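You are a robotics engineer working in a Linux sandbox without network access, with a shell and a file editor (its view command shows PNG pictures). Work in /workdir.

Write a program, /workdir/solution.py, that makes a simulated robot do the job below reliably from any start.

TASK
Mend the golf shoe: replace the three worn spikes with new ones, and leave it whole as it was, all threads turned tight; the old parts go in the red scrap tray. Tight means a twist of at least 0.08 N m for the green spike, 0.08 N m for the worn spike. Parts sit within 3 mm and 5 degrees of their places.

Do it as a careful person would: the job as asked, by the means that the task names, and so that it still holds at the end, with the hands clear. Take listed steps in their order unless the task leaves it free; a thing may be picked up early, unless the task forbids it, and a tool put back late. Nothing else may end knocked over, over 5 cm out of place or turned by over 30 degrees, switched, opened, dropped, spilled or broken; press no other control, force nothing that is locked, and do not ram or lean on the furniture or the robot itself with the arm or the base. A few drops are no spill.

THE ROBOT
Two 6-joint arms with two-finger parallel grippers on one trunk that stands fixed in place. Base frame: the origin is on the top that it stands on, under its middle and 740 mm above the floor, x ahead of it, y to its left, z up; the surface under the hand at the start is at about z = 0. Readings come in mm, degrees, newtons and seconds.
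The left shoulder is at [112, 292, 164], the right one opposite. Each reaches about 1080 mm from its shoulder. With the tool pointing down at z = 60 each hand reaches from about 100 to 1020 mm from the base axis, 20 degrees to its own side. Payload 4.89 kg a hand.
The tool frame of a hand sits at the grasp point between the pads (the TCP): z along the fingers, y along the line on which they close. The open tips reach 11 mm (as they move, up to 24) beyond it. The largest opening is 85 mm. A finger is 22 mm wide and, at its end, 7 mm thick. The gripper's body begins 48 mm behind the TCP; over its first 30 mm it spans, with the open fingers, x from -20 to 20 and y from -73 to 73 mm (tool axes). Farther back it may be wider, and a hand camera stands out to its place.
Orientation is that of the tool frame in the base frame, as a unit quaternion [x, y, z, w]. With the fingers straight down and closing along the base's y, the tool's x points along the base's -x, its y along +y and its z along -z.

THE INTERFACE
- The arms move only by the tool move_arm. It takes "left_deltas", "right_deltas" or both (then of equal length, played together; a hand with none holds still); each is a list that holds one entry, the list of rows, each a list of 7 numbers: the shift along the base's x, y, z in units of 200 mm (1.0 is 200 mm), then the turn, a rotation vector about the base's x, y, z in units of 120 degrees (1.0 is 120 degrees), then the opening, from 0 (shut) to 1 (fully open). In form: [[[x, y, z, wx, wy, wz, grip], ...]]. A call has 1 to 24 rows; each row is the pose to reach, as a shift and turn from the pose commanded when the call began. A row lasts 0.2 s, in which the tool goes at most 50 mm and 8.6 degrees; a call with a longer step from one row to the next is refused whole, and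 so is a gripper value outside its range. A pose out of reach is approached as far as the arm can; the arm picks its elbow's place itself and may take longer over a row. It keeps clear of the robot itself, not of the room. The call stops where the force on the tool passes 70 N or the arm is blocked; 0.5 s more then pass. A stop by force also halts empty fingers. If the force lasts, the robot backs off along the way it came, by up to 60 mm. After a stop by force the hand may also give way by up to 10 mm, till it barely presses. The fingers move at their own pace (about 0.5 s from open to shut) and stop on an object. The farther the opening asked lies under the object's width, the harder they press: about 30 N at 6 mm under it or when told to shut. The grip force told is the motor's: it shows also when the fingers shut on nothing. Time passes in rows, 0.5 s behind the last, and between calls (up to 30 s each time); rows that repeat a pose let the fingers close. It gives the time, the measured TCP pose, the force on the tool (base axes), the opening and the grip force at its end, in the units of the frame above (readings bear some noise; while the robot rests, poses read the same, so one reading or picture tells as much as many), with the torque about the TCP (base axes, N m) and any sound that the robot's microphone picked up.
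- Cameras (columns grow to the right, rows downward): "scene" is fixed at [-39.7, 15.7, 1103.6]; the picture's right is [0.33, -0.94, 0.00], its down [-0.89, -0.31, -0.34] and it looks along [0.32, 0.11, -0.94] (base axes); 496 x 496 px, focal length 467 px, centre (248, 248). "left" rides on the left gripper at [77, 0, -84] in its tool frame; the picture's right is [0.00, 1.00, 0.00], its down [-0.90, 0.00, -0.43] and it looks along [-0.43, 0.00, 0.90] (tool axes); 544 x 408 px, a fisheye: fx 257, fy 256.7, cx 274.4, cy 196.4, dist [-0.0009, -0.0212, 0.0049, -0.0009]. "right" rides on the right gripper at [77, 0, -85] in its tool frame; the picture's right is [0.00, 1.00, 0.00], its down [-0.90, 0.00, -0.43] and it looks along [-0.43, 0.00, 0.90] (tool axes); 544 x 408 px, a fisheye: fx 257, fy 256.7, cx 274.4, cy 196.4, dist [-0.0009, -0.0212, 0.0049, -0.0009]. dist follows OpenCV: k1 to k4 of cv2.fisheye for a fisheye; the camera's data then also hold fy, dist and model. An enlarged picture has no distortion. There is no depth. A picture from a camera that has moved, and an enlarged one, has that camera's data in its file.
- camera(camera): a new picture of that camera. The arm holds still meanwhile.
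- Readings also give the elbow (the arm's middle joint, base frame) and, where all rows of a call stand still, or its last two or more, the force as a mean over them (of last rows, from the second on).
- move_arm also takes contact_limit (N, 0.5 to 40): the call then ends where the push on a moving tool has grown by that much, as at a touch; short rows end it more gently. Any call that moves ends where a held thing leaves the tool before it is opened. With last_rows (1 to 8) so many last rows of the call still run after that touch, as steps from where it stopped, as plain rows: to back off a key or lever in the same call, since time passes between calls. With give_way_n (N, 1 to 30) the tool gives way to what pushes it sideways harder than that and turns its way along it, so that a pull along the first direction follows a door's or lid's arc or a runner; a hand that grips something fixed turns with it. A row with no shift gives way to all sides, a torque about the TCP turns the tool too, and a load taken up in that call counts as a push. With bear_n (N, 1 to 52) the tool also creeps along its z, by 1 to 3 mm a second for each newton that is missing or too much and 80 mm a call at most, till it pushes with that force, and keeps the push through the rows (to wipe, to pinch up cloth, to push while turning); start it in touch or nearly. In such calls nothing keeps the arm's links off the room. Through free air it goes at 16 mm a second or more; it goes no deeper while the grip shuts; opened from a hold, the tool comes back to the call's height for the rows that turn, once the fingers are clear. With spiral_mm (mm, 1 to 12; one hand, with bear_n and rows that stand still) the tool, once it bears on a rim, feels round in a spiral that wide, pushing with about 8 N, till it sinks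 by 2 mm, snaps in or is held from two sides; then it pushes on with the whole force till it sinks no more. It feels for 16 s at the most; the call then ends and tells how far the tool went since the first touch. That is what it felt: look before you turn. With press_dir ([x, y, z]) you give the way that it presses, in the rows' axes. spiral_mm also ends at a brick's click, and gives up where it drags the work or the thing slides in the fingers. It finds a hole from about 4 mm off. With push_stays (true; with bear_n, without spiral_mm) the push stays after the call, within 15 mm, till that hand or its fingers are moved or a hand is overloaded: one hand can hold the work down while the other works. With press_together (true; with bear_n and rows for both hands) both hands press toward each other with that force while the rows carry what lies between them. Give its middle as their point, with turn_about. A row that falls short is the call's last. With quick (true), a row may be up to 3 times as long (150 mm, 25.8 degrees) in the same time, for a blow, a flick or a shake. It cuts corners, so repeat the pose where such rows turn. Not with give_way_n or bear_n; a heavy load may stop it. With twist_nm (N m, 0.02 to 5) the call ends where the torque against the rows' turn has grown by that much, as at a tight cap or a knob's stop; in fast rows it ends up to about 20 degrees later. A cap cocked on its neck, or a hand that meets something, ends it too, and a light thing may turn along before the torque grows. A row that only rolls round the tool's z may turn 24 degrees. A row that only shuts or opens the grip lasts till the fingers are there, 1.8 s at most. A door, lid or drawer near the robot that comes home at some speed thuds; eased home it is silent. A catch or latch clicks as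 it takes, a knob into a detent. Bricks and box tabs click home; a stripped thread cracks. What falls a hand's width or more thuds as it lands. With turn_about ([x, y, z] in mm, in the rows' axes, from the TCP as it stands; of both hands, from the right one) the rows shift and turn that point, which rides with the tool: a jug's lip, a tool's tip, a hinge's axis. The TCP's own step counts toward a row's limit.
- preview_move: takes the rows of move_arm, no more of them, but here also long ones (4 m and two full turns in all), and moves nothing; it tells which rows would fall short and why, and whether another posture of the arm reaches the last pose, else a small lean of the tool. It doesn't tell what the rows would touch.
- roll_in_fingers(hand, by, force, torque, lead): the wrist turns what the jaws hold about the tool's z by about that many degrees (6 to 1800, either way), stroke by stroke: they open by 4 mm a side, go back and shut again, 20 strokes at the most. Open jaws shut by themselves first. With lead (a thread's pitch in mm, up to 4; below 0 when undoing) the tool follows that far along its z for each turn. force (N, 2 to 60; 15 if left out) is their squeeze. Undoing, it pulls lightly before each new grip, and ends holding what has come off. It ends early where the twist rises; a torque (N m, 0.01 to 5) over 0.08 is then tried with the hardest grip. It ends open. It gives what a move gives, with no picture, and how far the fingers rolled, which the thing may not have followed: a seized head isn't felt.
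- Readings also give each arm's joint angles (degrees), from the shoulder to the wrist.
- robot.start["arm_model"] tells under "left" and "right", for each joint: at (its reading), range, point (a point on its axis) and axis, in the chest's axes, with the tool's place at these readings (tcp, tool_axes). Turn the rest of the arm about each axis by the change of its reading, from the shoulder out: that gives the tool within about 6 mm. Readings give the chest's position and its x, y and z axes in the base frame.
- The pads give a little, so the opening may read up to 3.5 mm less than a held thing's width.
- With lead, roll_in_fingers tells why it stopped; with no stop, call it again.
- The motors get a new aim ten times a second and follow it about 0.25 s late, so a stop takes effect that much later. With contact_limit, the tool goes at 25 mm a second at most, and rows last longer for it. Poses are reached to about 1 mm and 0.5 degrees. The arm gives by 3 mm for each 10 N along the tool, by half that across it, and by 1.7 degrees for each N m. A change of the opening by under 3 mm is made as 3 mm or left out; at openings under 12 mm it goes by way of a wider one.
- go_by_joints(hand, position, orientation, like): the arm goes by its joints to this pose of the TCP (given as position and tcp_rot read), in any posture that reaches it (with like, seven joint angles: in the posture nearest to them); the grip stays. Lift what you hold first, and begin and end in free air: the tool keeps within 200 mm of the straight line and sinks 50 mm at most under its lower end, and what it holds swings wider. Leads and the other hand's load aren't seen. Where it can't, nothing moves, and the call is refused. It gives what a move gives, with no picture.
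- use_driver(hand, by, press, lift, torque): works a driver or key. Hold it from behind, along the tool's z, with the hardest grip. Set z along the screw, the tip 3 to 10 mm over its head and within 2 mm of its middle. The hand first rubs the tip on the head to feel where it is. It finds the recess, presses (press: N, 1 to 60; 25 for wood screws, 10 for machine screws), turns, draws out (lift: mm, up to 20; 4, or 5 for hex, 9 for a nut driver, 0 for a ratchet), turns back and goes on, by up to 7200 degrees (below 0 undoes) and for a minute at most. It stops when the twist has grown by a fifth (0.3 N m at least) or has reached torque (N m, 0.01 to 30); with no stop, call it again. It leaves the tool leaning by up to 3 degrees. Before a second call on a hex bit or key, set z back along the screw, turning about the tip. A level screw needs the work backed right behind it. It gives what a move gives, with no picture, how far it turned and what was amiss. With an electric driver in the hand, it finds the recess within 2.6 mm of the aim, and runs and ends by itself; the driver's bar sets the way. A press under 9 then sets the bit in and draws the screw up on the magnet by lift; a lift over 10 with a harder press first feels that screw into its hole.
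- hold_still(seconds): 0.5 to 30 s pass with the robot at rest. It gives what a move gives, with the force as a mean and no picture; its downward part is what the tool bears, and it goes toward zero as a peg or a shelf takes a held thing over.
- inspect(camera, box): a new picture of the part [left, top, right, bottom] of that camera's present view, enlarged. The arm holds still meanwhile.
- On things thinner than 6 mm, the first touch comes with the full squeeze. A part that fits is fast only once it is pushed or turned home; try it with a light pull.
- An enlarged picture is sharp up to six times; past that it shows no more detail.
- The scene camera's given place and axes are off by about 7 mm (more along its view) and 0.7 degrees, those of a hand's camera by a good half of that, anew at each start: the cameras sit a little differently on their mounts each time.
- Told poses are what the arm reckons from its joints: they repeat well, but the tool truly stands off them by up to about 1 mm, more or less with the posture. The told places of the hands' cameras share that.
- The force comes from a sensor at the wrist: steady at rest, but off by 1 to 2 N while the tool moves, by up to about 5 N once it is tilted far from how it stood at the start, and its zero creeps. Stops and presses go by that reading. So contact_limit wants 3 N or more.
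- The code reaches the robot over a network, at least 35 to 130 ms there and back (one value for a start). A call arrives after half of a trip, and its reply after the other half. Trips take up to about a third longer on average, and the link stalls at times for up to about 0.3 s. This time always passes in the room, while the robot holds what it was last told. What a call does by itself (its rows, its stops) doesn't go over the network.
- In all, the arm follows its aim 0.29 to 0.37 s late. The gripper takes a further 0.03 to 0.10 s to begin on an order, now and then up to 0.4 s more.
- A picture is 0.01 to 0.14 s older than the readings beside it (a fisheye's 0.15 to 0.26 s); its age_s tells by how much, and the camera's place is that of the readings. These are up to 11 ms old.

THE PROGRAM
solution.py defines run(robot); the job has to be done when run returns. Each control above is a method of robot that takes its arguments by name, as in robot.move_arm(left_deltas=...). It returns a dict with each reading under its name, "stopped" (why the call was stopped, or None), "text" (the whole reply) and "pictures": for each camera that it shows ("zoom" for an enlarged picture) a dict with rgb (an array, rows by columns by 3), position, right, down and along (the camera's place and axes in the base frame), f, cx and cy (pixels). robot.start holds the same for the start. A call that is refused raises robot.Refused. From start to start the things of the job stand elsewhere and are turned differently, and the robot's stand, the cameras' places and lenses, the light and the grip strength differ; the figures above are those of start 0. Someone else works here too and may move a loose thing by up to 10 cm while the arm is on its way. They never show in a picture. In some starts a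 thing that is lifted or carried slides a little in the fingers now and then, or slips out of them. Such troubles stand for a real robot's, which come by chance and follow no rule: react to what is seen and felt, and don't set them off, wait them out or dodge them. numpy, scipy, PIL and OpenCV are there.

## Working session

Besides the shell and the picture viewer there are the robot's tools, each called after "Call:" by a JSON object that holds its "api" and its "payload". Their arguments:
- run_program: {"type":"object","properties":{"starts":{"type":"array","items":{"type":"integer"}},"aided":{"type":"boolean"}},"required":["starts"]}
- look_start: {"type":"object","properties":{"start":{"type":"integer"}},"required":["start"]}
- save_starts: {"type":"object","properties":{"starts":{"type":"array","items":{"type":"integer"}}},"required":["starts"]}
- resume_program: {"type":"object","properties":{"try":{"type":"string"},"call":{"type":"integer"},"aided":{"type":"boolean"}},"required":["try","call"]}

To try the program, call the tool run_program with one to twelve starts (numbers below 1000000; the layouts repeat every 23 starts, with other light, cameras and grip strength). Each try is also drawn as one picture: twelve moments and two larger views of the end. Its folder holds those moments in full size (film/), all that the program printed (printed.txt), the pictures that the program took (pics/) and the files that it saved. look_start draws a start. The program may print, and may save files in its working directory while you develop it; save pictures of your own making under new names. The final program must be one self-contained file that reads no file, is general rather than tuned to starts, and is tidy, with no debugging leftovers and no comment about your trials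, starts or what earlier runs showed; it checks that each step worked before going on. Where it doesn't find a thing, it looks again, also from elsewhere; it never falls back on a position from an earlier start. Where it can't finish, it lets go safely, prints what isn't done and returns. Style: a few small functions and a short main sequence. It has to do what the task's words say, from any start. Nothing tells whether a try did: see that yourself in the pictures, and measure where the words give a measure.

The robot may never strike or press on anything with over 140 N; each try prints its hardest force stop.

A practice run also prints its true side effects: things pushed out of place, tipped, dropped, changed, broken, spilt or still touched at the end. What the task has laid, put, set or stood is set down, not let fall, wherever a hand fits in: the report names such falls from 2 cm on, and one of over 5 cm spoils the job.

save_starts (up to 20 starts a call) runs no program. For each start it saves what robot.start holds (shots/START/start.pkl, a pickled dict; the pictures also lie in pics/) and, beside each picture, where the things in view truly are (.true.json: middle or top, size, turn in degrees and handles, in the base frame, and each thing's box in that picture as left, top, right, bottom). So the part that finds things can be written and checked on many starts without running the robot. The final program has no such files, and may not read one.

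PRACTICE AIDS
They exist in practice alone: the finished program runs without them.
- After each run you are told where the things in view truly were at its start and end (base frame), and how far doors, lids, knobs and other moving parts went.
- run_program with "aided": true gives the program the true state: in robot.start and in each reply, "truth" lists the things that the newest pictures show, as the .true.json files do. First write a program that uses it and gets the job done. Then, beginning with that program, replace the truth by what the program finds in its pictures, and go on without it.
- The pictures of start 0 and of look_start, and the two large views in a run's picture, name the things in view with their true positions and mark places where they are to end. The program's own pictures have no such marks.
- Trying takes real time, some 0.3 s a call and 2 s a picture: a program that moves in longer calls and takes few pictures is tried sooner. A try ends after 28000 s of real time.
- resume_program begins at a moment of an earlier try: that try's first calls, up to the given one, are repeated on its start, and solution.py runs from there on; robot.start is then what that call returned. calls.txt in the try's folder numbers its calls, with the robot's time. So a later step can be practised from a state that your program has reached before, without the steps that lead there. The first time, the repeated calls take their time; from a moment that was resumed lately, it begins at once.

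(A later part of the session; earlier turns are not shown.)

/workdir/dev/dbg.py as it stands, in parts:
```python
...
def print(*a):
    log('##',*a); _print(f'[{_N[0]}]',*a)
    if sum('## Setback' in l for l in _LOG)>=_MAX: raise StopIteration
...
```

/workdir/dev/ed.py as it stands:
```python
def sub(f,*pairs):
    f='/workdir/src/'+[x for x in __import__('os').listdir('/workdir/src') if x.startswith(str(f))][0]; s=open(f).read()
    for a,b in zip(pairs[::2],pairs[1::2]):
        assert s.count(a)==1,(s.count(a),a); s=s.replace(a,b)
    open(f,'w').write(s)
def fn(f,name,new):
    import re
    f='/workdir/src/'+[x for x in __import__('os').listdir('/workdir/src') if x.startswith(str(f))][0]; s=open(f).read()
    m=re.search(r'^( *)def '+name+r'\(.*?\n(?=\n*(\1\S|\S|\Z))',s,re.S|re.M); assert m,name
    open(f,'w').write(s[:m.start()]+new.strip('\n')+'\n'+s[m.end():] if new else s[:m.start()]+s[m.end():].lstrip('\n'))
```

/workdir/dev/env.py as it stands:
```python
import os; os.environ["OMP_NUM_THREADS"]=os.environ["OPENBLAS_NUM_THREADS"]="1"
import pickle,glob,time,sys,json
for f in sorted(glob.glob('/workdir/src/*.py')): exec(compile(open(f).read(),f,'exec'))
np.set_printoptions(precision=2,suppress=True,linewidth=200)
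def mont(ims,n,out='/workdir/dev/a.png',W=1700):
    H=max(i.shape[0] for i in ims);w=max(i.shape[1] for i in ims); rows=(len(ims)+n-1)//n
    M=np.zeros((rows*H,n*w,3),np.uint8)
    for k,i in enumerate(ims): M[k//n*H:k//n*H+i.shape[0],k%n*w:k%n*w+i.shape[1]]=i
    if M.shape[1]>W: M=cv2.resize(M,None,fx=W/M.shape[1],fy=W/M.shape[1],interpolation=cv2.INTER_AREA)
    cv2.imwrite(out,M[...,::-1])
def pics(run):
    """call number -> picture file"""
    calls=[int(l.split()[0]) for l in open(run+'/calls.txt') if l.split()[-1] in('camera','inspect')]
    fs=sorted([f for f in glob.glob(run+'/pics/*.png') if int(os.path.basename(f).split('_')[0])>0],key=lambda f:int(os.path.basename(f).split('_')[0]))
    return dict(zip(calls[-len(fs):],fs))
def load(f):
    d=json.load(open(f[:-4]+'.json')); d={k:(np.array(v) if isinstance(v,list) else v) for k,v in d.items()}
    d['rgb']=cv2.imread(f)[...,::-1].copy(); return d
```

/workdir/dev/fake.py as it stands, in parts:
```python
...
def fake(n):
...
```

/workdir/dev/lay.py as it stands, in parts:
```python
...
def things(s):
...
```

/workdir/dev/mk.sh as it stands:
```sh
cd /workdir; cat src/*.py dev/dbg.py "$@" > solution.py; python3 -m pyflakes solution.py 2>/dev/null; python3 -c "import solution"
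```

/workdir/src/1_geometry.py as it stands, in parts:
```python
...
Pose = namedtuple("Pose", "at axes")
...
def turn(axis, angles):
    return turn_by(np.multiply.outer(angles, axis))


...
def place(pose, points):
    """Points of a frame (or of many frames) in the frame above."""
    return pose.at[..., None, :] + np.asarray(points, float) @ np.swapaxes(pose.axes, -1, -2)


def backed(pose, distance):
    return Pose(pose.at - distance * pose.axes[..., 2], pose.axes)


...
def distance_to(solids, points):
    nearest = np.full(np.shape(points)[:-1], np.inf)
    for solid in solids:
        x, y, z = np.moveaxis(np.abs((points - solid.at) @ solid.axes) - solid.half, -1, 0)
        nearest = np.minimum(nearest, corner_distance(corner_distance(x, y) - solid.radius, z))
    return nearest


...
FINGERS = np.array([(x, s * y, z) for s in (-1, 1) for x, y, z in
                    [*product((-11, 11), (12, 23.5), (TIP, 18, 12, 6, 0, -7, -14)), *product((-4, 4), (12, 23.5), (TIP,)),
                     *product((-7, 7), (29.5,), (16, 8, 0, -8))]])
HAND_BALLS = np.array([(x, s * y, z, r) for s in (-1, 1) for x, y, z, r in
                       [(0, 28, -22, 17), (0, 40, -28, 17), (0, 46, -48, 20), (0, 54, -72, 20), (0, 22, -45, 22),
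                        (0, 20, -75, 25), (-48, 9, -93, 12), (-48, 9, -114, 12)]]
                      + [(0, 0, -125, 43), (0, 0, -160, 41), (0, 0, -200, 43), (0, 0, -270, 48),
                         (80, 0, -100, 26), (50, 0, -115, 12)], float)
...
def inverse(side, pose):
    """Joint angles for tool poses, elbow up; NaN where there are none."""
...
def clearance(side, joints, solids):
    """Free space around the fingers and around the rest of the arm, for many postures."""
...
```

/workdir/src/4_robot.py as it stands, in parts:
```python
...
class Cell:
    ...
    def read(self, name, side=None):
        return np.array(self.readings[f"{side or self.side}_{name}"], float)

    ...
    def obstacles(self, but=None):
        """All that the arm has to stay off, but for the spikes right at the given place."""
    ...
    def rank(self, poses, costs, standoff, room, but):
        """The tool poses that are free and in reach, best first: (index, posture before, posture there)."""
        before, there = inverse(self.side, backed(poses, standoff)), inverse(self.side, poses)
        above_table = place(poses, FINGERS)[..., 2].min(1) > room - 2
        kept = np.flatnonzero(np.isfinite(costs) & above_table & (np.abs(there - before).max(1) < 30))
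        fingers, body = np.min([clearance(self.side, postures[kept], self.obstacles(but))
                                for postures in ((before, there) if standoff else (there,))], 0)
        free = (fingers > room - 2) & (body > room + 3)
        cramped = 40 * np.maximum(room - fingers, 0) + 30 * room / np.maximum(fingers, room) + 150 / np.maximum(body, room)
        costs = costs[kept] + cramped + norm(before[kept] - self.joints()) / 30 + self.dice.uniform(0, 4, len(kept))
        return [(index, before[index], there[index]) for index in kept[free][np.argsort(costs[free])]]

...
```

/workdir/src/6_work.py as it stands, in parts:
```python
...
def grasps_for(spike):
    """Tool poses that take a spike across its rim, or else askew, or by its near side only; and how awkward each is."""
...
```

```bash
cd /workdir && cat dev/fake.py dev/t11.py; cat dev/t10.py
```

```text
exec(open('/workdir/dev/env.py').read())
sys.path.insert(0,'/workdir/dev'); from lay import things
def log(*a): pass
HOLD={0:(205,277,-116),5:(207,297,-76),6:(271,278,-110),15:(180,383,-105)}
class FakeRobot:
    def __init__(s,n): s.start=pickle.load(open(f'/workdir/shots/{n}/start.pkl','rb'))
def fake(n):
    c=Cell(FakeRobot(n)); c.side='right'; c.readings=dict(c.readings); T=things(n)
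    for f in glob.glob(f'/workdir/runs/011_start{n}/d.pkl'): T=list({(t['name'],tuple(t.get('centre',t.get('top'))[:2])):t for t in T+pickle.load(open(f,'rb'))['truth']}.values())
    c.readings['left_joint angles']=np.insert(np.array(PARKED['left'],float),2,0); setj(c,RAISED['right'])
    c.things={}; c.T=T
    up=[t['centre'] for t in T if t['name'].endswith('spike') and t['centre'][2]>100]
    for p in up:
        for so in SOCKETS:
            if (p[0]-so[0])%50==28 and (p[1]-so[1])%50==16: c.things['shoe']=on_table(np.float64(p[0]-so[0]),np.float64(p[1]-so[1]),0.)
    for t in T:
        p=np.array(t.get('centre',t.get('top')),float)
        if 'tray' in t['name']: c.things['tray']=on_table(p[0],p[1],t['yaw'])
        if 'holder' in t['name']: c.things['holder']=on_table(p[0],p[1],t['yaw'])
        if 'leaflet' in t['name']: c.things['leaflet']=on_table(p[0],p[1],t['yaw']+90)
        if t['name']=='green spike' and p[2]<50: c.loose['green'].append(p)
    if 'holder' not in c.things: c.things['holder']=on_table(*(c.things['shoe'].at+(72,154,90)))
    return c
def setj(c,q): c.readings[c.side+'_joint angles']=np.insert(np.array(q,float),2,0)
exec(open('/workdir/dev/fake.py').read())
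def test(c,p,ax=Z):
    p=np.array(p,float)
    sp=Pose(p,Rotation.align_vectors(unit(np.array(ax,float)),Z)[0].as_matrix()); po,co=grasps_for(sp)
    q=inverse('right',po); q0=inverse('right',backed(po,35)); O=c.obstacles(p)
    f=distance_to(O,place(po,FINGERS)).min(1); H=(distance_to(O,place(po,HAND_BALLS[:,:3]))-HAND_BALLS[:,3]); hb=H.min(1)
    k=np.isfinite(co)&(f>0); i=np.flatnonzero(k); print(p)
    for j in i[np.argsort(-hb[i])[:3]]: print(' ',f[j].round(1),hb[j].round(1),HAND_BALLS[H[j].argmin()],q[j].round(),po.axes[j,:,2],np.ravel(clearance('right',q[j][None],O))[1].round(1))
c=fake(12); c.loose['green']=[]
for p in (244,154),(244,112),(216,154),(202,126): test(c,(*p,7.2))
exec(open('/workdir/dev/fake.py').read())
n=int(sys.argv[1]); step=int(sys.argv[2]); x0,x1,y0,y1=map(int,sys.argv[3:7])
c=fake(n); c.loose['green']=[]; c.things['walls']=c.things['shoe']
def ok(side,p):
    c.side=side; o='left' if side=='right' else 'right'
    c.readings[o+'_joint angles']=np.insert(np.array(PARKED[o],float),2,0); setj(c,RAISED[side])
    sp=Pose(p,turn(Z,37.*p[0]+11*p[1])@turn(Y,27)); po,co=grasps_for(sp)
    return len(c.rank(po,co,35,1,p))
print(c.things['shoe'].at)
for x in range(x1,x0-1,-step):
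    s=''
    for y in range(y1,y0-1,-step):
        p=np.array([x,y,7.2])
        c.side='right'; c.readings['left_joint angles']=np.insert(np.array(PARKED['left'],float),2,0)
        if distance_to(c.obstacles()[1:],p)<11: s+='#'; continue
        s+='o123456789'[min(9,(ok('right',p)+4)//5)]
    print(f'{x:4d}',s)
```

```bash
cd /workdir && cat dev/env.py; cat > dev/t12.py <<'E'
exec(open('/workdir/dev/fake.py').read())
def test(c,p,az):
    p=np.array(p,float)
    sp=Pose(p,turn(Z,az)@turn(Y,27)); po,co=grasps_for(sp)
    q=inverse('right',po); q0=inverse('right',backed(po,35)); O=c.obstacles(p)
    f=distance_to(O,place(po,FINGERS)).min(1); H=(distance_to(O,place(po,HAND_BALLS[:,:3]))-HAND_BALLS[:,3]); hb=H.min(1)
    k=np.isfinite(co)&(f>-1); i=np.flatnonzero(k); print(p,az,len(c.rank(po,co,35,1,p)))
    for j in i[np.argsort(-hb[i])[:3]]: print(' ',f[j].round(1),hb[j].round(1),HAND_BALLS[H[j].argmin()],q[j].round(),po.axes[j,:,2],np.ravel(clearance('right',q[j][None],O))[1].round(1),np.ravel(clearance('right',q0[j][None],O))[1].round(1))
c=fake(12); c.loose['green']=[]; c.things['walls']=c.things['shoe']
for az in (0,90,180,270): test(c,(243,156,7.4),az)
E
python3 dev/t12.py
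```

```text
import os; os.environ["OMP_NUM_THREADS"]=os.environ["OPENBLAS_NUM_THREADS"]="1"
import pickle,glob,time,sys,json
for f in sorted(glob.glob('/workdir/src/*.py')): exec(compile(open(f).read(),f,'exec'))
np.set_printoptions(precision=2,suppress=True,linewidth=200)
def mont(ims,n,out='/workdir/dev/a.png',W=1700):
    H=max(i.shape[0] for i in ims);w=max(i.shape[1] for i in ims); rows=(len(ims)+n-1)//n
    M=np.zeros((rows*H,n*w,3),np.uint8)
    for k,i in enumerate(ims): M[k//n*H:k//n*H+i.shape[0],k%n*w:k%n*w+i.shape[1]]=i
    if M.shape[1]>W: M=cv2.resize(M,None,fx=W/M.shape[1],fy=W/M.shape[1],interpolation=cv2.INTER_AREA)
    cv2.imwrite(out,M[...,::-1])
def pics(run):
    """call number -> picture file"""
    calls=[int(l.split()[0]) for l in open(run+'/calls.txt') if l.split()[-1] in('camera','inspect')]
    fs=sorted([f for f in glob.glob(run+'/pics/*.png') if int(os.path.basename(f).split('_')[0])>0],key=lambda f:int(os.path.basename(f).split('_')[0]))
    return dict(zip(calls[-len(fs):],fs))
def load(f):
    d=json.load(open(f[:-4]+'.json')); d={k:(np.array(v) if isinstance(v,list) else v) for k,v in d.items()}
    d['rgb']=cv2.imread(f)[...,::-1].copy(); return d
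[243.  156.    7.4] 0 0
  4.2 5.8 [  80.    0. -100.   26.] [ 71.  67.  41.  45. 116. -13.] [ 0.16 -0.89 -0.42] -15.4 -22.0
  5.0 5.3 [  0.  28. -22.  17.] [  52.   51.   65.   68.   73. -165.] [-0.66 -0.38 -0.64] 4.4 3.2
  1.5 5.1 [-48.  -9. -93.  12.] [43. 51. 75. 68. 52. 21.] [-0.91  0.   -0.42] 0.5 4.7
[243.  156.    7.4] 90 0
  4.2 5.8 [  80.    0. -100.   26.] [ 71.  67.  41.  45. 116. -13.] [ 0.16 -0.89 -0.42] -15.4 -22.0
  5.0 5.3 [  0.  28. -22.  17.] [  52.   51.   65.   68.   73. -165.] [-0.66 -0.38 -0.64] 4.4 3.2
  1.5 5.1 [-48.  -9. -93.  12.] [43. 51. 75. 68. 52. 21.] [-0.91  0.   -0.42] 0.5 4.7
[243.  156.    7.4] 180 0
  4.2 5.8 [  80.    0. -100.   26.] [ 71.  67.  41.  45. 116. -13.] [ 0.16 -0.89 -0.42] -15.4 -22.0
  5.0 5.3 [  0.  28. -22.  17.] [  52.   51.   65.   68.   73. -165.] [-0.66 -0.38 -0.64] 4.4 3.2
  1.5 5.1 [-48.  -9. -93.  12.] [43. 51. 75. 68. 52. 21.] [-0.91  0.   -0.42] 0.5 4.7
[243.  156.    7.4] 270 0
  4.2 5.8 [  80.    0. -100.   26.] [ 71.  67.  41.  45. 116. -13.] [ 0.16 -0.89 -0.42] -15.4 -22.0
  5.0 5.3 [  0.  28. -22.  17.] [  52.   51.   65.   68.   73. -165.] [-0.66 -0.38 -0.64] 4.4 3.2
  1.5 5.1 [-48.  -9. -93.  12.] [ 71.  67.  40.  45. 116. -13.] [ 0.16 -0.89 -0.42] -15.7 -22.2
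```

```bash
cd /workdir && python3 - <<'E'
import sys; sys.path.insert(0,'dev')
from ed import *
sub(4,'(body > room + 3)','(body > room)')
E
sh dev/mk.sh; grep -n "" runs/031_start12/calls.txt | sed -n '484,492p'
```

```text
484:484 1049.4 s preview_move
485:485 1053.3 s move_arm
486:486 1057.2 s move_arm
487:487 1060.4 s move_arm
488:488 1060.4 s camera
489:489 1060.5 s camera
490:490 1060.5 s preview_move
491:491 1062.1 s move_arm
492:492 1062.1 s preview_move
```

Call:
{"api": "resume_program", "payload": {"try": "031_start12", "call": 487}}

```text
start 12: the program ran to its end; ended at 1403 s after 170 calls; force stops 0; side effects: none; picture: runs/032_start12/film.png
truly, at the start (base frame, mm): green spike middle [255.0, -56.0, 141.0], turned -90.0 degrees; green spike middle [287.0, 222.0, 8.0], turned -90.0 degrees; green spike middle [193.0, 271.0, 8.0], turned -16.0 degrees; green spike middle [207.0, 66.0, 141.0], turned -90.0 degrees; green spike middle [259.0, 116.0, 141.0], turned -90.0 degrees; green spike middle [119.0, 148.0, 8.0], turned -178.0 degrees; green spike middle [228.0, 166.0, 141.0], turned -90.0 degrees; worn spike middle [215.0, -56.0, 141.0], turned -90.0 degrees; worn spike middle [258.0, 66.0, 141.0], turned -90.0 degrees; worn spike middle [202.0, 116.0, 141.0], turned -90.0 degrees; red scrap tray top [310.0, -220.0, 4.0], turned -90.0 degrees; leaflet middle [493.0, 425.0, 133.0], turned -88.0 degrees; spike holder middle [300.0, 320.0, 9.0], turned -90.0 degrees; red scrap tray middle [310.0, -220.0, 13.0], turned -90.0 degrees
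truly, at the end (base frame, mm): green spike middle [255.0, -56.0, 141.0], turned -90.0 degrees; green spike middle [258.0, 66.0, 141.0], turned 35.0 degrees; green spike middle [202.0, 116.0, 141.0], turned -72.0 degrees; green spike middle [207.0, 66.0, 141.0], turned -90.0 degrees; green spike middle [259.0, 116.0, 141.0], turned -90.0 degrees; green spike middle [215.0, -56.0, 141.0], turned 126.0 degrees; green spike middle [228.0, 166.0, 141.0], turned -90.0 degrees; worn spike middle [309.0, -180.0, 12.0], turned -134.0 degrees; worn spike middle [309.0, -260.0, 12.0], turned -135.0 degrees; worn spike middle [310.0, -220.0, 12.0], turned -75.0 degrees; red scrap tray top [310.0, -220.0, 4.0], turned -90.0 degrees; red scrap tray middle [310.0, -220.0, 13.0], turned -90.0 degrees
[170] The shoe is mended.
```

Call:
{"api": "run_program", "payload": {"starts": [100,101,102,103,104,105,106,107,108,109,110,111]}}

```text
start 100: the program ran to its end; ended at 1096 s after 489 calls; force stops 0; side effects: none; picture: runs/033_start100/film.png
truly, at the start (base frame, mm): green spike middle [255.0, -6.0, 141.0], turned -90.0 degrees; green spike middle [384.0, 449.0, 8.0], turned -31.0 degrees; green spike middle [362.0, 262.0, 8.0], turned -78.0 degrees; green spike middle [207.0, 116.0, 141.0], turned -90.0 degrees; green spike middle [259.0, 166.0, 141.0], turned -90.0 degrees; green spike middle [125.0, 185.0, 8.0], turned -96.0 degrees; green spike middle [228.0, 216.0, 141.0], turned -90.0 degrees; worn spike middle [215.0, -6.0, 141.0], turned -90.0 degrees; worn spike middle [258.0, 116.0, 141.0], turned -90.0 degrees; worn spike middle [202.0, 166.0, 141.0], turned -90.0 degrees; red scrap tray top [310.0, -170.0, 4.0], turned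 -90.0 degrees; leaflet middle [564.0, 349.0, 133.0], turned -78.0 degrees; red scrap tray middle [310.0, -170.0, 13.0], turned -90.0 degrees; spike holder middle [300.0, 370.0, 9.0], turned -90.0 degrees
truly, at the end (base frame, mm): green spike middle [255.0, -6.0, 141.0], turned -90.0 degrees; green spike middle [202.0, 166.0, 141.0], turned 45.0 degrees; green spike middle [258.0, 116.0, 141.0], turned -91.0 degrees; green spike middle [207.0, 116.0, 141.0], turned -90.0 degrees; green spike middle [259.0, 166.0, 141.0], turned -90.0 degrees; green spike middle [215.0, -6.0, 141.0], turned -22.0 degrees; green spike middle [228.0, 216.0, 141.0], turned -90.0 degrees; worn spike middle [309.0, -130.0, 12.0], turned -134.0 degrees; worn spike middle [309.0, -210.0, 12.0], turned -135.0 degrees; worn spike middle [324.0, -170.0, 12.0], turned -46.0 degrees; red scrap tray top [310.0, -170.0, 4.0], turned -90.0 degrees; red scrap tray middle [310.0, -170.0, 13.0], turned -90.0 degrees
[353] Setback: the green spike has moved
[489] The shoe is mended.

start 101: the program ran to its end; ended at 923 s after 418 calls; force stops 0; side effects: none; picture: runs/033_start101/film.png
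truly, at the start (base frame, mm): green spike middle [255.0, -6.0, 141.0], turned -90.0 degrees; green spike middle [140.0, 191.0, 8.0], turned -4.0 degrees; green spike middle [399.0, 361.0, 8.0], turned 159.0 degrees; green spike middle [207.0, 116.0, 141.0], turned -90.0 degrees; green spike middle [259.0, 166.0, 141.0], turned -90.0 degrees; green spike middle [222.0, 314.0, 8.0], turned -132.0 degrees; green spike middle [228.0, 216.0, 141.0], turned -90.0 degrees; worn spike middle [215.0, -6.0, 141.0], turned -90.0 degrees; worn spike middle [258.0, 116.0, 141.0], turned -90.0 degrees; worn spike middle [202.0, 166.0, 141.0], turned -90.0 degrees; red scrap tray top [310.0, -170.0, 4.0], turned -90.0 degrees; leaflet middle [562.0, 389.0, 133.0], turned -95.0 degrees; spike holder middle [300.0, 370.0, 9.0], turned -90.0 degrees; red scrap tray middle [310.0, -170.0, 13.0], turned -90.0 degrees
truly, at the end (base frame, mm): green spike middle [255.0, -6.0, 141.0], turned -90.0 degrees; green spike middle [258.0, 116.0, 141.0], turned -27.0 degrees; green spike middle [202.0, 166.0, 141.0], turned -43.0 degrees; green spike middle [207.0, 116.0, 141.0], turned -90.0 degrees; green spike middle [259.0, 166.0, 141.0], turned -90.0 degrees; green spike middle [215.0, -6.0, 141.0], turned -172.0 degrees; green spike middle [228.0, 216.0, 141.0], turned -90.0 degrees; worn spike middle [308.0, -130.0, 12.0], turned -135.0 degrees; worn spike middle [308.0, -209.0, 12.0], turned -136.0 degrees; worn spike middle [323.0, -169.0, 12.0], turned -45.0 degrees; red scrap tray top [310.0, -170.0, 4.0], turned -90.0 degrees; red scrap tray middle [310.0, -170.0, 13.0], turned -90.0 degrees
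[418] The shoe is mended.

start 102: the program ran to its end; ended at 1023 s after 474 calls; force stops 0; side effects: none; picture: runs/033_start102/film.png
truly, at the start (base frame, mm): green spike middle [205.0, -6.0, 141.0], turned -90.0 degrees; green spike middle [249.0, 160.0, 8.0], turned 120.0 degrees; green spike middle [341.0, 405.0, 8.0], turned 103.0 degrees; green spike middle [157.0, 116.0, 141.0], turned -90.0 degrees; green spike middle [209.0, 166.0, 141.0], turned -90.0 degrees; green spike middle [305.0, -12.0, 8.0], turned -54.0 degrees; green spike middle [178.0, 216.0, 141.0], turned -90.0 degrees; worn spike middle [165.0, -6.0, 141.0], turned -90.0 degrees; worn spike middle [208.0, 116.0, 141.0], turned -90.0 degrees; worn spike middle [152.0, 166.0, 141.0], turned -90.0 degrees; red scrap tray top [260.0, -170.0, 4.0], turned -90.0 degrees; leaflet middle [485.0, 512.0, 133.0], turned -89.0 degrees; spike holder middle [250.0, 370.0, 9.0], turned -90.0 degrees
truly, at the end (base frame, mm): green spike middle [205.0, -6.0, 141.0], turned -90.0 degrees; green spike middle [208.0, 116.0, 141.0], turned 16.0 degrees; green spike middle [152.0, 166.0, 141.0], turned 60.0 degrees; green spike middle [157.0, 116.0, 141.0], turned -90.0 degrees; green spike middle [209.0, 166.0, 141.0], turned -90.0 degrees; green spike middle [165.0, -6.0, 141.0], turned 167.0 degrees; green spike middle [178.0, 216.0, 141.0], turned -90.0 degrees; worn spike middle [260.0, -131.0, 12.0], turned -135.0 degrees; worn spike middle [259.0, -210.0, 12.0], turned -135.0 degrees; worn spike middle [247.0, -170.0, 12.0], turned -45.0 degrees; red scrap tray top [260.0, -170.0, 4.0], turned -90.0 degrees; red scrap tray middle [260.0, -170.0, 13.0],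 turned -90.0 degrees
[237] Setback: the spike slipped out of the fingers
[474] The shoe is mended.

start 103: the program ran to its end; ended at 940 s after 420 calls; force stops 0; side effects: none; picture: runs/033_start103/film.png
truly, at the start (base frame, mm): green spike middle [255.0, -6.0, 141.0], turned -90.0 degrees; green spike middle [242.0, 364.0, 8.0], turned -41.0 degrees; green spike middle [387.0, 199.0, 8.0], turned -109.0 degrees; green spike middle [207.0, 116.0, 141.0], turned -90.0 degrees; green spike middle [259.0, 166.0, 141.0], turned -90.0 degrees; green spike middle [144.0, 99.0, 8.0], turned 172.0 degrees; green spike middle [228.0, 216.0, 141.0], turned -90.0 degrees; worn spike middle [215.0, -6.0, 141.0], turned -90.0 degrees; worn spike middle [258.0, 116.0, 141.0], turned -90.0 degrees; worn spike middle [202.0, 166.0, 141.0], turned -90.0 degrees; red scrap tray top [310.0, -170.0, 4.0], turned -90.0 degrees; leaflet middle [559.0, 396.0, 133.0], turned -85.0 degrees; red scrap tray middle [310.0, -170.0, 13.0], turned -90.0 degrees
truly, at the end (base frame, mm): green spike middle [255.0, -6.0, 141.0], turned -90.0 degrees; green spike middle [202.0, 166.0, 141.0], turned -105.0 degrees; green spike middle [258.0, 116.0, 141.0], turned -27.0 degrees; green spike middle [207.0, 116.0, 141.0], turned -90.0 degrees; green spike middle [259.0, 166.0, 141.0], turned -90.0 degrees; green spike middle [215.0, -6.0, 141.0], turned 100.0 degrees; green spike middle [228.0, 216.0, 141.0], turned -90.0 degrees; worn spike middle [308.0, -210.0, 12.0], turned -135.0 degrees; worn spike middle [309.0, -130.0, 12.0], turned -135.0 degrees; worn spike middle [322.0, -171.0, 12.0], turned -45.0 degrees; red scrap tray top [310.0, -170.0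, 4.0], turned -90.0 degrees; red scrap tray middle [310.0, -170.0, 13.0], turned -90.0 degrees
[420] The shoe is mended.

start 104: the program ran to its end; ended at 906 s after 414 calls; force stops 0; side effects: none; picture: runs/033_start104/film.png
truly, at the start (base frame, mm): green spike middle [255.0, -56.0, 141.0], turned -90.0 degrees; green spike middle [287.0, 222.0, 8.0], turned -90.0 degrees; green spike middle [193.0, 271.0, 8.0], turned -16.0 degrees; green spike middle [207.0, 66.0, 141.0], turned -90.0 degrees; green spike middle [259.0, 116.0, 141.0], turned -90.0 degrees; green spike middle [119.0, 148.0, 8.0], turned -178.0 degrees; green spike middle [228.0, 166.0, 141.0], turned -90.0 degrees; worn spike middle [215.0, -56.0, 141.0], turned -90.0 degrees; worn spike middle [258.0, 66.0, 141.0], turned -90.0 degrees; worn spike middle [202.0, 116.0, 141.0], turned -90.0 degrees; red scrap tray top [310.0, -220.0, 4.0], turned -90.0 degrees; leaflet middle [493.0, 425.0, 133.0], turned -88.0 degrees; spike holder middle [300.0, 320.0, 9.0], turned -90.0 degrees; red scrap tray middle [310.0, -220.0, 13.0], turned -90.0 degrees
truly, at the end (base frame, mm): green spike middle [255.0, -56.0, 141.0], turned -90.0 degrees; green spike middle [215.0, -56.0, 141.0], turned 36.0 degrees; green spike middle [202.0, 116.0, 141.0], turned -94.0 degrees; green spike middle [207.0, 66.0, 141.0], turned -90.0 degrees; green spike middle [259.0, 116.0, 141.0], turned -90.0 degrees; green spike middle [258.0, 66.0, 141.0], turned 136.0 degrees; green spike middle [228.0, 166.0, 141.0], turned -90.0 degrees; worn spike middle [309.0, -259.0, 12.0], turned -134.0 degrees; worn spike middle [310.0, -179.0, 12.0], turned -135.0 degrees; worn spike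 middle [324.0, -219.0, 12.0], turned -46.0 degrees; red scrap tray top [310.0, -220.0, 4.0], turned -90.0 degrees; red scrap tray middle [310.0, -220.0, 13.0], turned -90.0 degrees
[414] The shoe is mended.

start 105: the program ran to its end; ended at 843 s after 369 calls; force stops 0; side effects: none; picture: runs/033_start105/film.png
truly, at the start (base frame, mm): green spike middle [255.0, -106.0, 141.0], turned -90.0 degrees; green spike middle [216.0, 364.0, 8.0], turned 150.0 degrees; green spike middle [376.0, 200.0, 8.0], turned 9.0 degrees; green spike middle [207.0, 16.0, 141.0], turned -90.0 degrees; green spike middle [259.0, 66.0, 141.0], turned -90.0 degrees; green spike middle [335.0, -73.0, 8.0], turned 138.0 degrees; green spike middle [228.0, 116.0, 141.0], turned -90.0 degrees; worn spike middle [215.0, -106.0, 141.0], turned -90.0 degrees; worn spike middle [258.0, 16.0, 141.0], turned -90.0 degrees; worn spike middle [202.0, 66.0, 141.0], turned -90.0 degrees; red scrap tray top [310.0, -270.0, 4.0], turned -90.0 degrees; leaflet middle [568.0, 405.0, 133.0], turned -85.0 degrees; red scrap tray middle [310.0, -270.0, 13.0], turned -90.0 degrees; spike holder middle [300.0, 270.0, 9.0], turned -90.0 degrees
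truly, at the end (base frame, mm): green spike middle [255.0, -106.0, 141.0], turned -90.0 degrees; green spike middle [202.0, 66.0, 141.0], turned 137.0 degrees; green spike middle [258.0, 16.0, 141.0], turned -98.0 degrees; green spike middle [207.0, 16.0, 141.0], turned -90.0 degrees; green spike middle [259.0, 66.0, 141.0], turned -90.0 degrees; green spike middle [215.0, -106.0, 141.0], turned -108.0 degrees; green spike middle [228.0, 116.0, 141.0], turned -90.0 degrees; worn spike middle [309.0, -229.0, 12.0], turned -135.0 degrees; worn spike middle [310.0, -308.0, 12.0], turned -135.0 degrees; worn spike middle [310.0, -268.0, 12.0], turned -75.0 degrees; red scrap tray top [310.0, -270.0, 4.0], turned -90.0 degrees
[369] The shoe is mended.

start 106: the program ran to its end; ended at 962 s after 418 calls; force stops 0; side effects: none; picture: runs/033_start106/film.png
truly, at the start (base frame, mm): green spike middle [205.0, -56.0, 141.0], turned -90.0 degrees; green spike middle [188.0, 339.0, 8.0], turned 31.0 degrees; green spike middle [133.0, 254.0, 8.0], turned -118.0 degrees; green spike middle [157.0, 66.0, 141.0], turned -90.0 degrees; green spike middle [209.0, 116.0, 141.0], turned -90.0 degrees; green spike middle [124.0, 200.0, 8.0], turned -4.0 degrees; green spike middle [178.0, 166.0, 141.0], turned -90.0 degrees; worn spike middle [165.0, -56.0, 141.0], turned -90.0 degrees; worn spike middle [208.0, 66.0, 141.0], turned -90.0 degrees; worn spike middle [152.0, 116.0, 141.0], turned -90.0 degrees; red scrap tray top [260.0, -220.0, 4.0], turned -90.0 degrees; leaflet middle [443.0, 420.0, 133.0], turned -84.0 degrees
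truly, at the end (base frame, mm): green spike middle [205.0, -56.0, 141.0], turned -90.0 degrees; green spike middle [208.0, 66.0, 141.0], turned -82.0 degrees; green spike middle [152.0, 116.0, 141.0], turned -4.0 degrees; green spike middle [157.0, 66.0, 141.0], turned -90.0 degrees; green spike middle [209.0, 116.0, 141.0], turned -90.0 degrees; green spike middle [165.0, -56.0, 141.0], turned 86.0 degrees; green spike middle [178.0, 166.0, 141.0], turned -90.0 degrees; worn spike middle [247.0, -199.0, 12.0], turned -75.0 degrees; worn spike middle [260.0, -259.0, 12.0], turned -135.0 degrees; worn spike middle [274.0, -219.0, 12.0], turned -45.0 degrees; red scrap tray top [260.0, -220.0, 4.0], turned -90.0 degrees; red scrap tray middle [260.0, -220.0, 13.0], turned -90.0 degrees
[418] The shoe is mended.

start 107: the program ran to its end; ended at 1522 s after 742 calls; force stops 0; side effects: none; picture: runs/033_start107/film.png
truly, at the start (base frame, mm): green spike middle [255.0, -6.0, 141.0], turned -90.0 degrees; green spike middle [170.0, 477.0, 11.0], turned 174.0 degrees; green spike middle [157.0, 161.0, 8.0], turned 88.0 degrees; green spike middle [207.0, 116.0, 141.0], turned -90.0 degrees; green spike middle [259.0, 166.0, 141.0], turned -90.0 degrees; green spike middle [297.0, 228.0, 8.0], turned 177.0 degrees; green spike middle [228.0, 216.0, 141.0], turned -90.0 degrees; worn spike middle [215.0, -6.0, 141.0], turned -90.0 degrees; worn spike middle [258.0, 116.0, 141.0], turned -90.0 degrees; worn spike middle [202.0, 166.0, 141.0], turned -90.0 degrees; red scrap tray top [310.0, -170.0, 4.0], turned -90.0 degrees; leaflet middle [463.0, 404.0, 133.0], turned -86.0 degrees; spike holder middle [180.0, 383.0, 9.0], turned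 -105.0 degrees
truly, at the end (base frame, mm): green spike middle [255.0, -6.0, 141.0], turned -90.0 degrees; green spike middle [202.0, 166.0, 141.0], turned 113.0 degrees; green spike middle [215.0, -6.0, 141.0], turned 6.0 degrees; green spike middle [207.0, 116.0, 141.0], turned -90.0 degrees; green spike middle [259.0, 166.0, 141.0], turned -90.0 degrees; green spike middle [258.0, 116.0, 141.0], turned 11.0 degrees; green spike middle [228.0, 216.0, 141.0], turned -90.0 degrees; worn spike middle [310.0, -129.0, 12.0], turned -135.0 degrees; worn spike middle [296.0, -189.0, 12.0], turned -45.0 degrees; worn spike middle [323.0, -169.0, 12.0], turned -45.0 degrees; red scrap tray top [310.0, -170.0, 4.0], turned -90.0 degrees; red scrap tray middle [310.0, -170.0, 13.0], turned -90.0 degrees
[225] Setback: the spike slipped out of the fingers
[382] Setback: the spike slipped out of the fingers
[420] Setback: there is no free way to the place
[577] Setback: there is no free way to the place
[742] The shoe is mended.

start 108: the program ran to its end; ended at 813 s after 360 calls; force stops 0; side effects: none; picture: runs/033_start108/film.png
truly, at the start (base frame, mm): green spike middle [255.0, -156.0, 141.0], turned -90.0 degrees; green spike middle [198.0, 254.0, 8.0], turned -61.0 degrees; green spike middle [386.0, 271.0, 8.0], turned -54.0 degrees; green spike middle [207.0, -34.0, 141.0], turned -90.0 degrees; green spike middle [259.0, 16.0, 141.0], turned -90.0 degrees; green spike middle [345.0, -81.0, 8.0], turned -139.0 degrees; green spike middle [228.0, 66.0, 141.0], turned -90.0 degrees; worn spike middle [215.0, -156.0, 141.0], turned -90.0 degrees; worn spike middle [258.0, -34.0, 141.0], turned -90.0 degrees; worn spike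 middle [202.0, 16.0, 141.0], turned -90.0 degrees; red scrap tray top [310.0, -320.0, 4.0], turned -90.0 degrees; leaflet middle [623.0, 298.0, 133.0], turned -89.0 degrees; red scrap tray middle [310.0, -320.0, 13.0], turned -90.0 degrees
truly, at the end (base frame, mm): green spike middle [255.0, -156.0, 141.0], turned -90.0 degrees; green spike middle [258.0, -34.0, 141.0], turned -132.0 degrees; green spike middle [202.0, 16.0, 141.0], turned -128.0 degrees; green spike middle [207.0, -34.0, 141.0], turned -90.0 degrees; green spike middle [259.0, 16.0, 141.0], turned -90.0 degrees; green spike middle [215.0, -156.0, 141.0], turned -35.0 degrees; green spike middle [228.0, 66.0, 141.0], turned -90.0 degrees; worn spike middle [310.0, -358.0, 12.0], turned -135.0 degrees; worn spike middle [296.0, -298.0, 12.0], turned -75.0 degrees; worn spike middle [325.0, -319.0, 12.0], turned -75.0 degrees; red scrap tray top [310.0, -320.0, 4.0], turned -90.0 degrees
[360] The shoe is mended.

start 109: the program ran to its end; ended at 2639 s after 1030 calls; force stops 0; side effects: none; picture: runs/033_start109/film.png
truly, at the start (base frame, mm): green spike middle [255.0, 44.0, 141.0], turned -90.0 degrees; green spike middle [393.0, 433.0, 8.0], turned -115.0 degrees; green spike middle [355.0, 198.0, 8.0], turned 90.0 degrees; green spike middle [207.0, 166.0, 141.0], turned -90.0 degrees; green spike middle [259.0, 216.0, 141.0], turned -90.0 degrees; green spike middle [323.0, 296.0, 8.0], turned 109.0 degrees; green spike middle [228.0, 266.0, 141.0], turned -90.0 degrees; worn spike middle [215.0, 44.0, 141.0], turned -90.0 degrees; worn spike middle [258.0, 166.0, 141.0], turned -90.0 degrees; worn spike middle [202.0, 216.0, 141.0], turned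 -90.0 degrees; red scrap tray top [310.0, -120.0, 4.0], turned -90.0 degrees; spike holder middle [254.0, 312.0, 9.0], turned -90.0 degrees; leaflet middle [600.0, 372.0, 133.0], turned -90.0 degrees; red scrap tray middle [310.0, -120.0, 13.0], turned -90.0 degrees
truly, at the end (base frame, mm): green spike middle [255.0, 44.0, 141.0], turned -90.0 degrees; green spike middle [215.0, 44.0, 141.0], turned 42.0 degrees; green spike middle [258.0, 166.0, 141.0], turned 79.0 degrees; green spike middle [207.0, 166.0, 141.0], turned -90.0 degrees; green spike middle [259.0, 216.0, 141.0], turned -90.0 degrees; green spike middle [202.0, 216.0, 141.0], turned -177.0 degrees; green spike middle [228.0, 266.0, 141.0], turned -90.0 degrees; worn spike middle [324.0, -120.0, 12.0], turned -45.0 degrees; worn spike middle [310.0, -141.0, 12.0], turned 107.0 degrees; worn spike middle [302.0, 117.0, 8.0], turned -11.0 degrees; red scrap tray top [310.0, -120.0, 4.0], turned -90.0 degrees; spike holder middle [254.0, 312.0, 9.0], turned -90.0 degrees; red scrap tray middle [310.0, -120.0, 13.0], turned -90.0 degrees
[60] Setback: the spike slipped out of the fingers
[119] Setback: the spike slipped out of the fingers
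[248] Setback: the worn spike is not where it was seen
[396] Setback: the spike slipped out of the fingers
[992] Setback: the worn spike is not where it was seen
[1030] The shoe is mended.

start 110: the program ran to its end; ended at 1212 s after 535 calls; force stops 0; side effects: none; picture: runs/033_start110/film.png
truly, at the start (base frame, mm): green spike middle [205.0, -56.0, 141.0], turned -90.0 degrees; green spike middle [225.0, 424.0, 8.0], turned 121.0 degrees; green spike middle [157.0, 66.0, 141.0], turned -90.0 degrees; green spike middle [209.0, 116.0, 141.0], turned -90.0 degrees; green spike middle [331.0, 353.0, 8.0], turned 155.0 degrees; green spike middle [178.0, 166.0, 141.0], turned -90.0 degrees; worn spike middle [165.0, -56.0, 141.0], turned -90.0 degrees; worn spike middle [208.0, 66.0, 141.0], turned -90.0 degrees; worn spike middle [152.0, 116.0, 141.0], turned -90.0 degrees; red scrap tray top [260.0, -220.0, 4.0], turned -90.0 degrees; leaflet middle [533.0, 397.0, 133.0], turned -98.0 degrees; spike holder middle [250.0, 320.0, 9.0], turned -90.0 degrees
truly, at the end (base frame, mm): green spike middle [205.0, -56.0, 141.0], turned -90.0 degrees; green spike middle [165.0, -56.0, 141.0], turned -25.0 degrees; green spike middle [208.0, 66.0, 141.0], turned 81.0 degrees; green spike middle [157.0, 66.0, 141.0], turned -90.0 degrees; green spike middle [209.0, 116.0, 141.0], turned -90.0 degrees; green spike middle [152.0, 116.0, 141.0], turned 85.0 degrees; green spike middle [178.0, 166.0, 141.0], turned -90.0 degrees; worn spike middle [247.0, -198.0, 12.0], turned -75.0 degrees; worn spike middle [261.0, -258.0, 12.0], turned -135.0 degrees; worn spike middle [274.0, -219.0, 12.0], turned -45.0 degrees; red scrap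 tray top [260.0, -220.0, 4.0], turned -90.0 degrees; red scrap tray middle [260.0, -220.0, 13.0], turned -90.0 degrees
[364] Setback: the spike slipped out of the fingers
[535] The shoe is mended.

start 111: the program ran to its end; ended at 1038 s after 455 calls; force stops 0; side effects: none; picture: runs/033_start111/film.png
truly, at the start (base frame, mm): green spike middle [255.0, -6.0, 141.0], turned -90.0 degrees; green spike middle [163.0, 349.0, 8.0], turned 179.0 degrees; green spike middle [388.0, 346.0, 8.0], turned -112.0 degrees; green spike middle [207.0, 116.0, 141.0], turned -90.0 degrees; green spike middle [259.0, 166.0, 141.0], turned -90.0 degrees; green spike middle [395.0, 408.0, 8.0], turned 150.0 degrees; green spike middle [228.0, 216.0, 141.0], turned -90.0 degrees; worn spike middle [215.0, -6.0, 141.0], turned -90.0 degrees; worn spike middle [258.0, 116.0, 141.0], turned -90.0 degrees; worn spike middle [202.0, 166.0, 141.0], turned -90.0 degrees; red scrap tray top [310.0, -170.0, 4.0], turned -90.0 degrees; leaflet middle [546.0, 415.0, 133.0], turned -86.0 degrees; red scrap tray middle [310.0, -170.0, 13.0], turned -90.0 degrees; spike holder middle [300.0, 370.0, 9.0], turned -90.0 degrees
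truly, at the end (base frame, mm): green spike middle [255.0, -6.0, 141.0], turned -90.0 degrees; green spike middle [258.0, 116.0, 141.0], turned 167.0 degrees; green spike middle [202.0, 166.0, 141.0], turned 114.0 degrees; green spike middle [207.0, 116.0, 141.0], turned -90.0 degrees; green spike middle [259.0, 166.0, 141.0], turned -90.0 degrees; green spike middle [215.0, -6.0, 141.0], turned 42.0 degrees; green spike middle [228.0, 216.0, 141.0], turned -90.0 degrees; worn spike middle [310.0, -128.0, 12.0], turned -135.0 degrees; worn spike middle [309.0, -209.0, 12.0], turned -135.0 degrees; worn spike middle [323.0, -168.0, 12.0], turned -45.0 degrees; red scrap tray top [310.0, -170.0, 4.0], turned -90.0 degrees; red scrap tray middle [310.0, -170.0, 13.0], turned -90.0 degrees
[169] Setback: the green spike has moved
[455] The shoe is mended.
```

```bash
cd /workdir && cut -c1-200 runs/033_start109/log.txt | grep -v -e circle -e "sole touch" -e tighten -e "] gap" -e unscrew -e insert -e "] held" -e sunk
```

```text
[30] calibration 6 [ 4.6  1.8 -0.5 -0.  -0.3  0.4  3.7  4.  60. ] 0.08
[43] survey 4 ggwwggw [] G [356. 198.   9.] [324. 296.   9.] [394. 432.   9.] W
[57] carry [202. 216. 212.] [308. 110. 200.] [ 323. -120.   68.]
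[60] STOP stopped in row 11 (right hand): the held thing left the tool [308.4, 110.4, 199.7]
[60] ## Setback: the spike slipped out of the fingers
[104] survey 11 ggewggw [] G [354. 198.   9.] [324. 296.   9.] [394. 432.   9.] W [306. 118.   9.]
[116] carry [258. 167. 213.] [ 324. -119.   68.]
[119] STOP stopped in row 20 (right hand): the held thing left the tool [333.8, -32.2, 110.2]
[119] ## Setback: the spike slipped out of the fingers
[166] survey 11 ggeeggw [] G [354. 198.   9.] [324. 296.   9.] [392. 434.   9.] W [304. 114.   9.] [330. -16.   9.]
[179] carry [215.  44. 212.] [ 323. -120.  138.] [ 323. -120.   68.]
[183] put down [ 323.5 -119.6    4. ] lean 0.00 tilt 0.00 drop 0.00
[184] tray 1.00 0.49
[186] touch [ 0.6 -0.1  1.7] [-0.3  0.   0.5]
[238] survey 12 ggeegge [] G [356. 198.   9.] [324. 296.   9.] [394. 432.   9.] W [306. 118.   9.] [330. -16.   9.]
[245] measured [302.8 117.6   8.7] tilt 27.36 miss 0.57
[248] measured [302.6 117.5   9.5] tilt 23.81 miss 0.67
[248] ## Setback: the worn spike is not where it was seen
[297] survey 11 ggeegge [] G [354. 198.   9.] [324. 296.   9.] [392. 432.   9.] W [306. 118.   9.] [332. -16.   9.]
[304] measured [331.1 -14.2  11.8] tilt 87.66 miss 0.42
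[308] measured [331.5 -14.7  11.3] tilt 92.36 miss 0.45
[311] grasp [-0.   0.  19.3] pitch 90.00 skew 0.00 tilt 6.04
[312] recheck 0.44
[319] carry [336. -12.  69.] [ 310. -125.  200.] [ 310. -125.   57.]
[325] put down [ 309.8 -159.8    4. ] lean -40.00 tilt 50.00 drop 1.16
[326] tray 1.00 0.58
[328] touch [ 0.1 -0.1 -0.7] [-0.1 -1.5  0.6]
[376] survey 11 ggeegge [] G [354. 198.   9.] [326. 296.   9.] [394. 432.   9.] W [304. 114.   9.]
[384] measured [354.9 198.6   7.3] tilt 0.15 miss 0.10
[387] grasp [-0.   0.  21.8] pitch 0.00 skew 0.00 tilt 0.15
[388] recheck 0.25
[394] carry [355. 198.  68.] [409. 166.  70.] [259. 166. 202.]
[396] STOP stopped in row 8 (right hand): the held thing left the tool; [408.4, 166.1, 70.1]
[396] ## Setback: the spike slipped out of the fingers
[437] survey 10 ggeegge [] G [324. 296.   9.] [394. 432.   9.] [406. 166.   9.] W [306. 118.   9.] [252. -94.   9.]
[444] measured [323.2 296.5   5.7] tilt 179.27 miss 0.22
[446] grasp [-7.   0.  19.3] pitch 140.00 skew 0.00 tilt 40.73
[447] recheck 0.80
[454] carry [354. 296.  58.] [420. 285. 200.] [420. 285.  53.]
[460] put down [400. 320.   0.] lean -40.00 tilt 100.00 drop 4.01
[462] touch [ 0.1 -0.5 -0. ] [ 0.5 -0.2  0.4]
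[509] survey 11 ggeegge [] G [404. 166.   9.] [394. 430.   9.] [404. 320.   9.] W [304. 118.   9.]
[516] measured [405.  166.4   7.7] tilt 26.61 miss 0.11
[518] grasp [-4.  -0.  21.8] pitch 0.00 skew 0.00 tilt 26.61
[519] recheck 0.44
[526] carry [419. 149.  64.] [413. 166.  70.] [263. 166. 202.]
[614] survey 12 ggeggge [] G [402. 320.   9.] [392. 434.   9.] W [306. 118.   9.]
[624] measured [404.3 319.2  11.9] tilt 86.37 miss 0.27
[628] measured [404.1 319.3  12.1] tilt 91.76 miss 0.24
[630] grasp [-4.  -0.  19.3] pitch 70.00 skew 0.00 tilt 21.77
[631] recheck 0.28
[638] carry [397. 333.  68.] [429. 164.  62.]
[643] put down [420. 180.   0.] lean -15.00 tilt 55.00 drop 0.00
[645] touch [-0.5  0.1  0.6] [ 0.5 -0.6 -0.8]
[693] survey 11 ggeggge [] G [426. 166.   9.] [392. 432.   9.] W [304. 114.   9.]
[701] measured [427.2 167.8   8.2] tilt 27.72 miss 0.11
[703] grasp [-4.  -0.  21.8] pitch 0.00 skew 0.00 tilt 27.72
[704] recheck 0.42
[711] carry [439. 147.  65.] [357. 217. 200.] [207. 217. 202.]
[799] survey 12 gggggge [] G [394. 432.   9.] W [306. 118.   9.]
[808] measured [392.8 433.3   7.3] tilt 1.88 miss 0.23
[810] grasp [-4.   0.  20.8] pitch 10.00 skew 0.00 tilt 8.65
[811] recheck 0.24
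[816] carry [393. 428.  68.] [380. 354.  63.]
[819] put down [380. 360.   0.] lean 10.00 tilt 0.00 drop 0.00
[821] touch [ 0.2 -0.2  0.3] [-0.7  0.6 -0.9]
[873] survey 12 gggggge [] G [380. 360.   9.] W [306. 118.   9.]
[883] measured [380.2 360.1   7.9] tilt 0.49 miss 0.10
[885] grasp [ 0.  -0.  21.8] pitch 0.00 skew 0.00 tilt 0.49
[886] recheck 0.20
[893] carry [381. 360.  69.] [215.  44. 202.]
[982] survey 12 ggggggg [] G W [306. 118.   9.]
[989] measured [302.7 117.1   9.6] tilt 22.40 miss 0.57
[992] measured [301.9 116.8  10.3] tilt 14.18 miss 0.64
[992] ## Setback: the worn spike is not where it was seen
[1030] survey 9 ggggggg [] G W [304. 116.   9.] [254. -96.   9.]
[1030] ## The shoe is mended.
[1030] cpu 674.17
```

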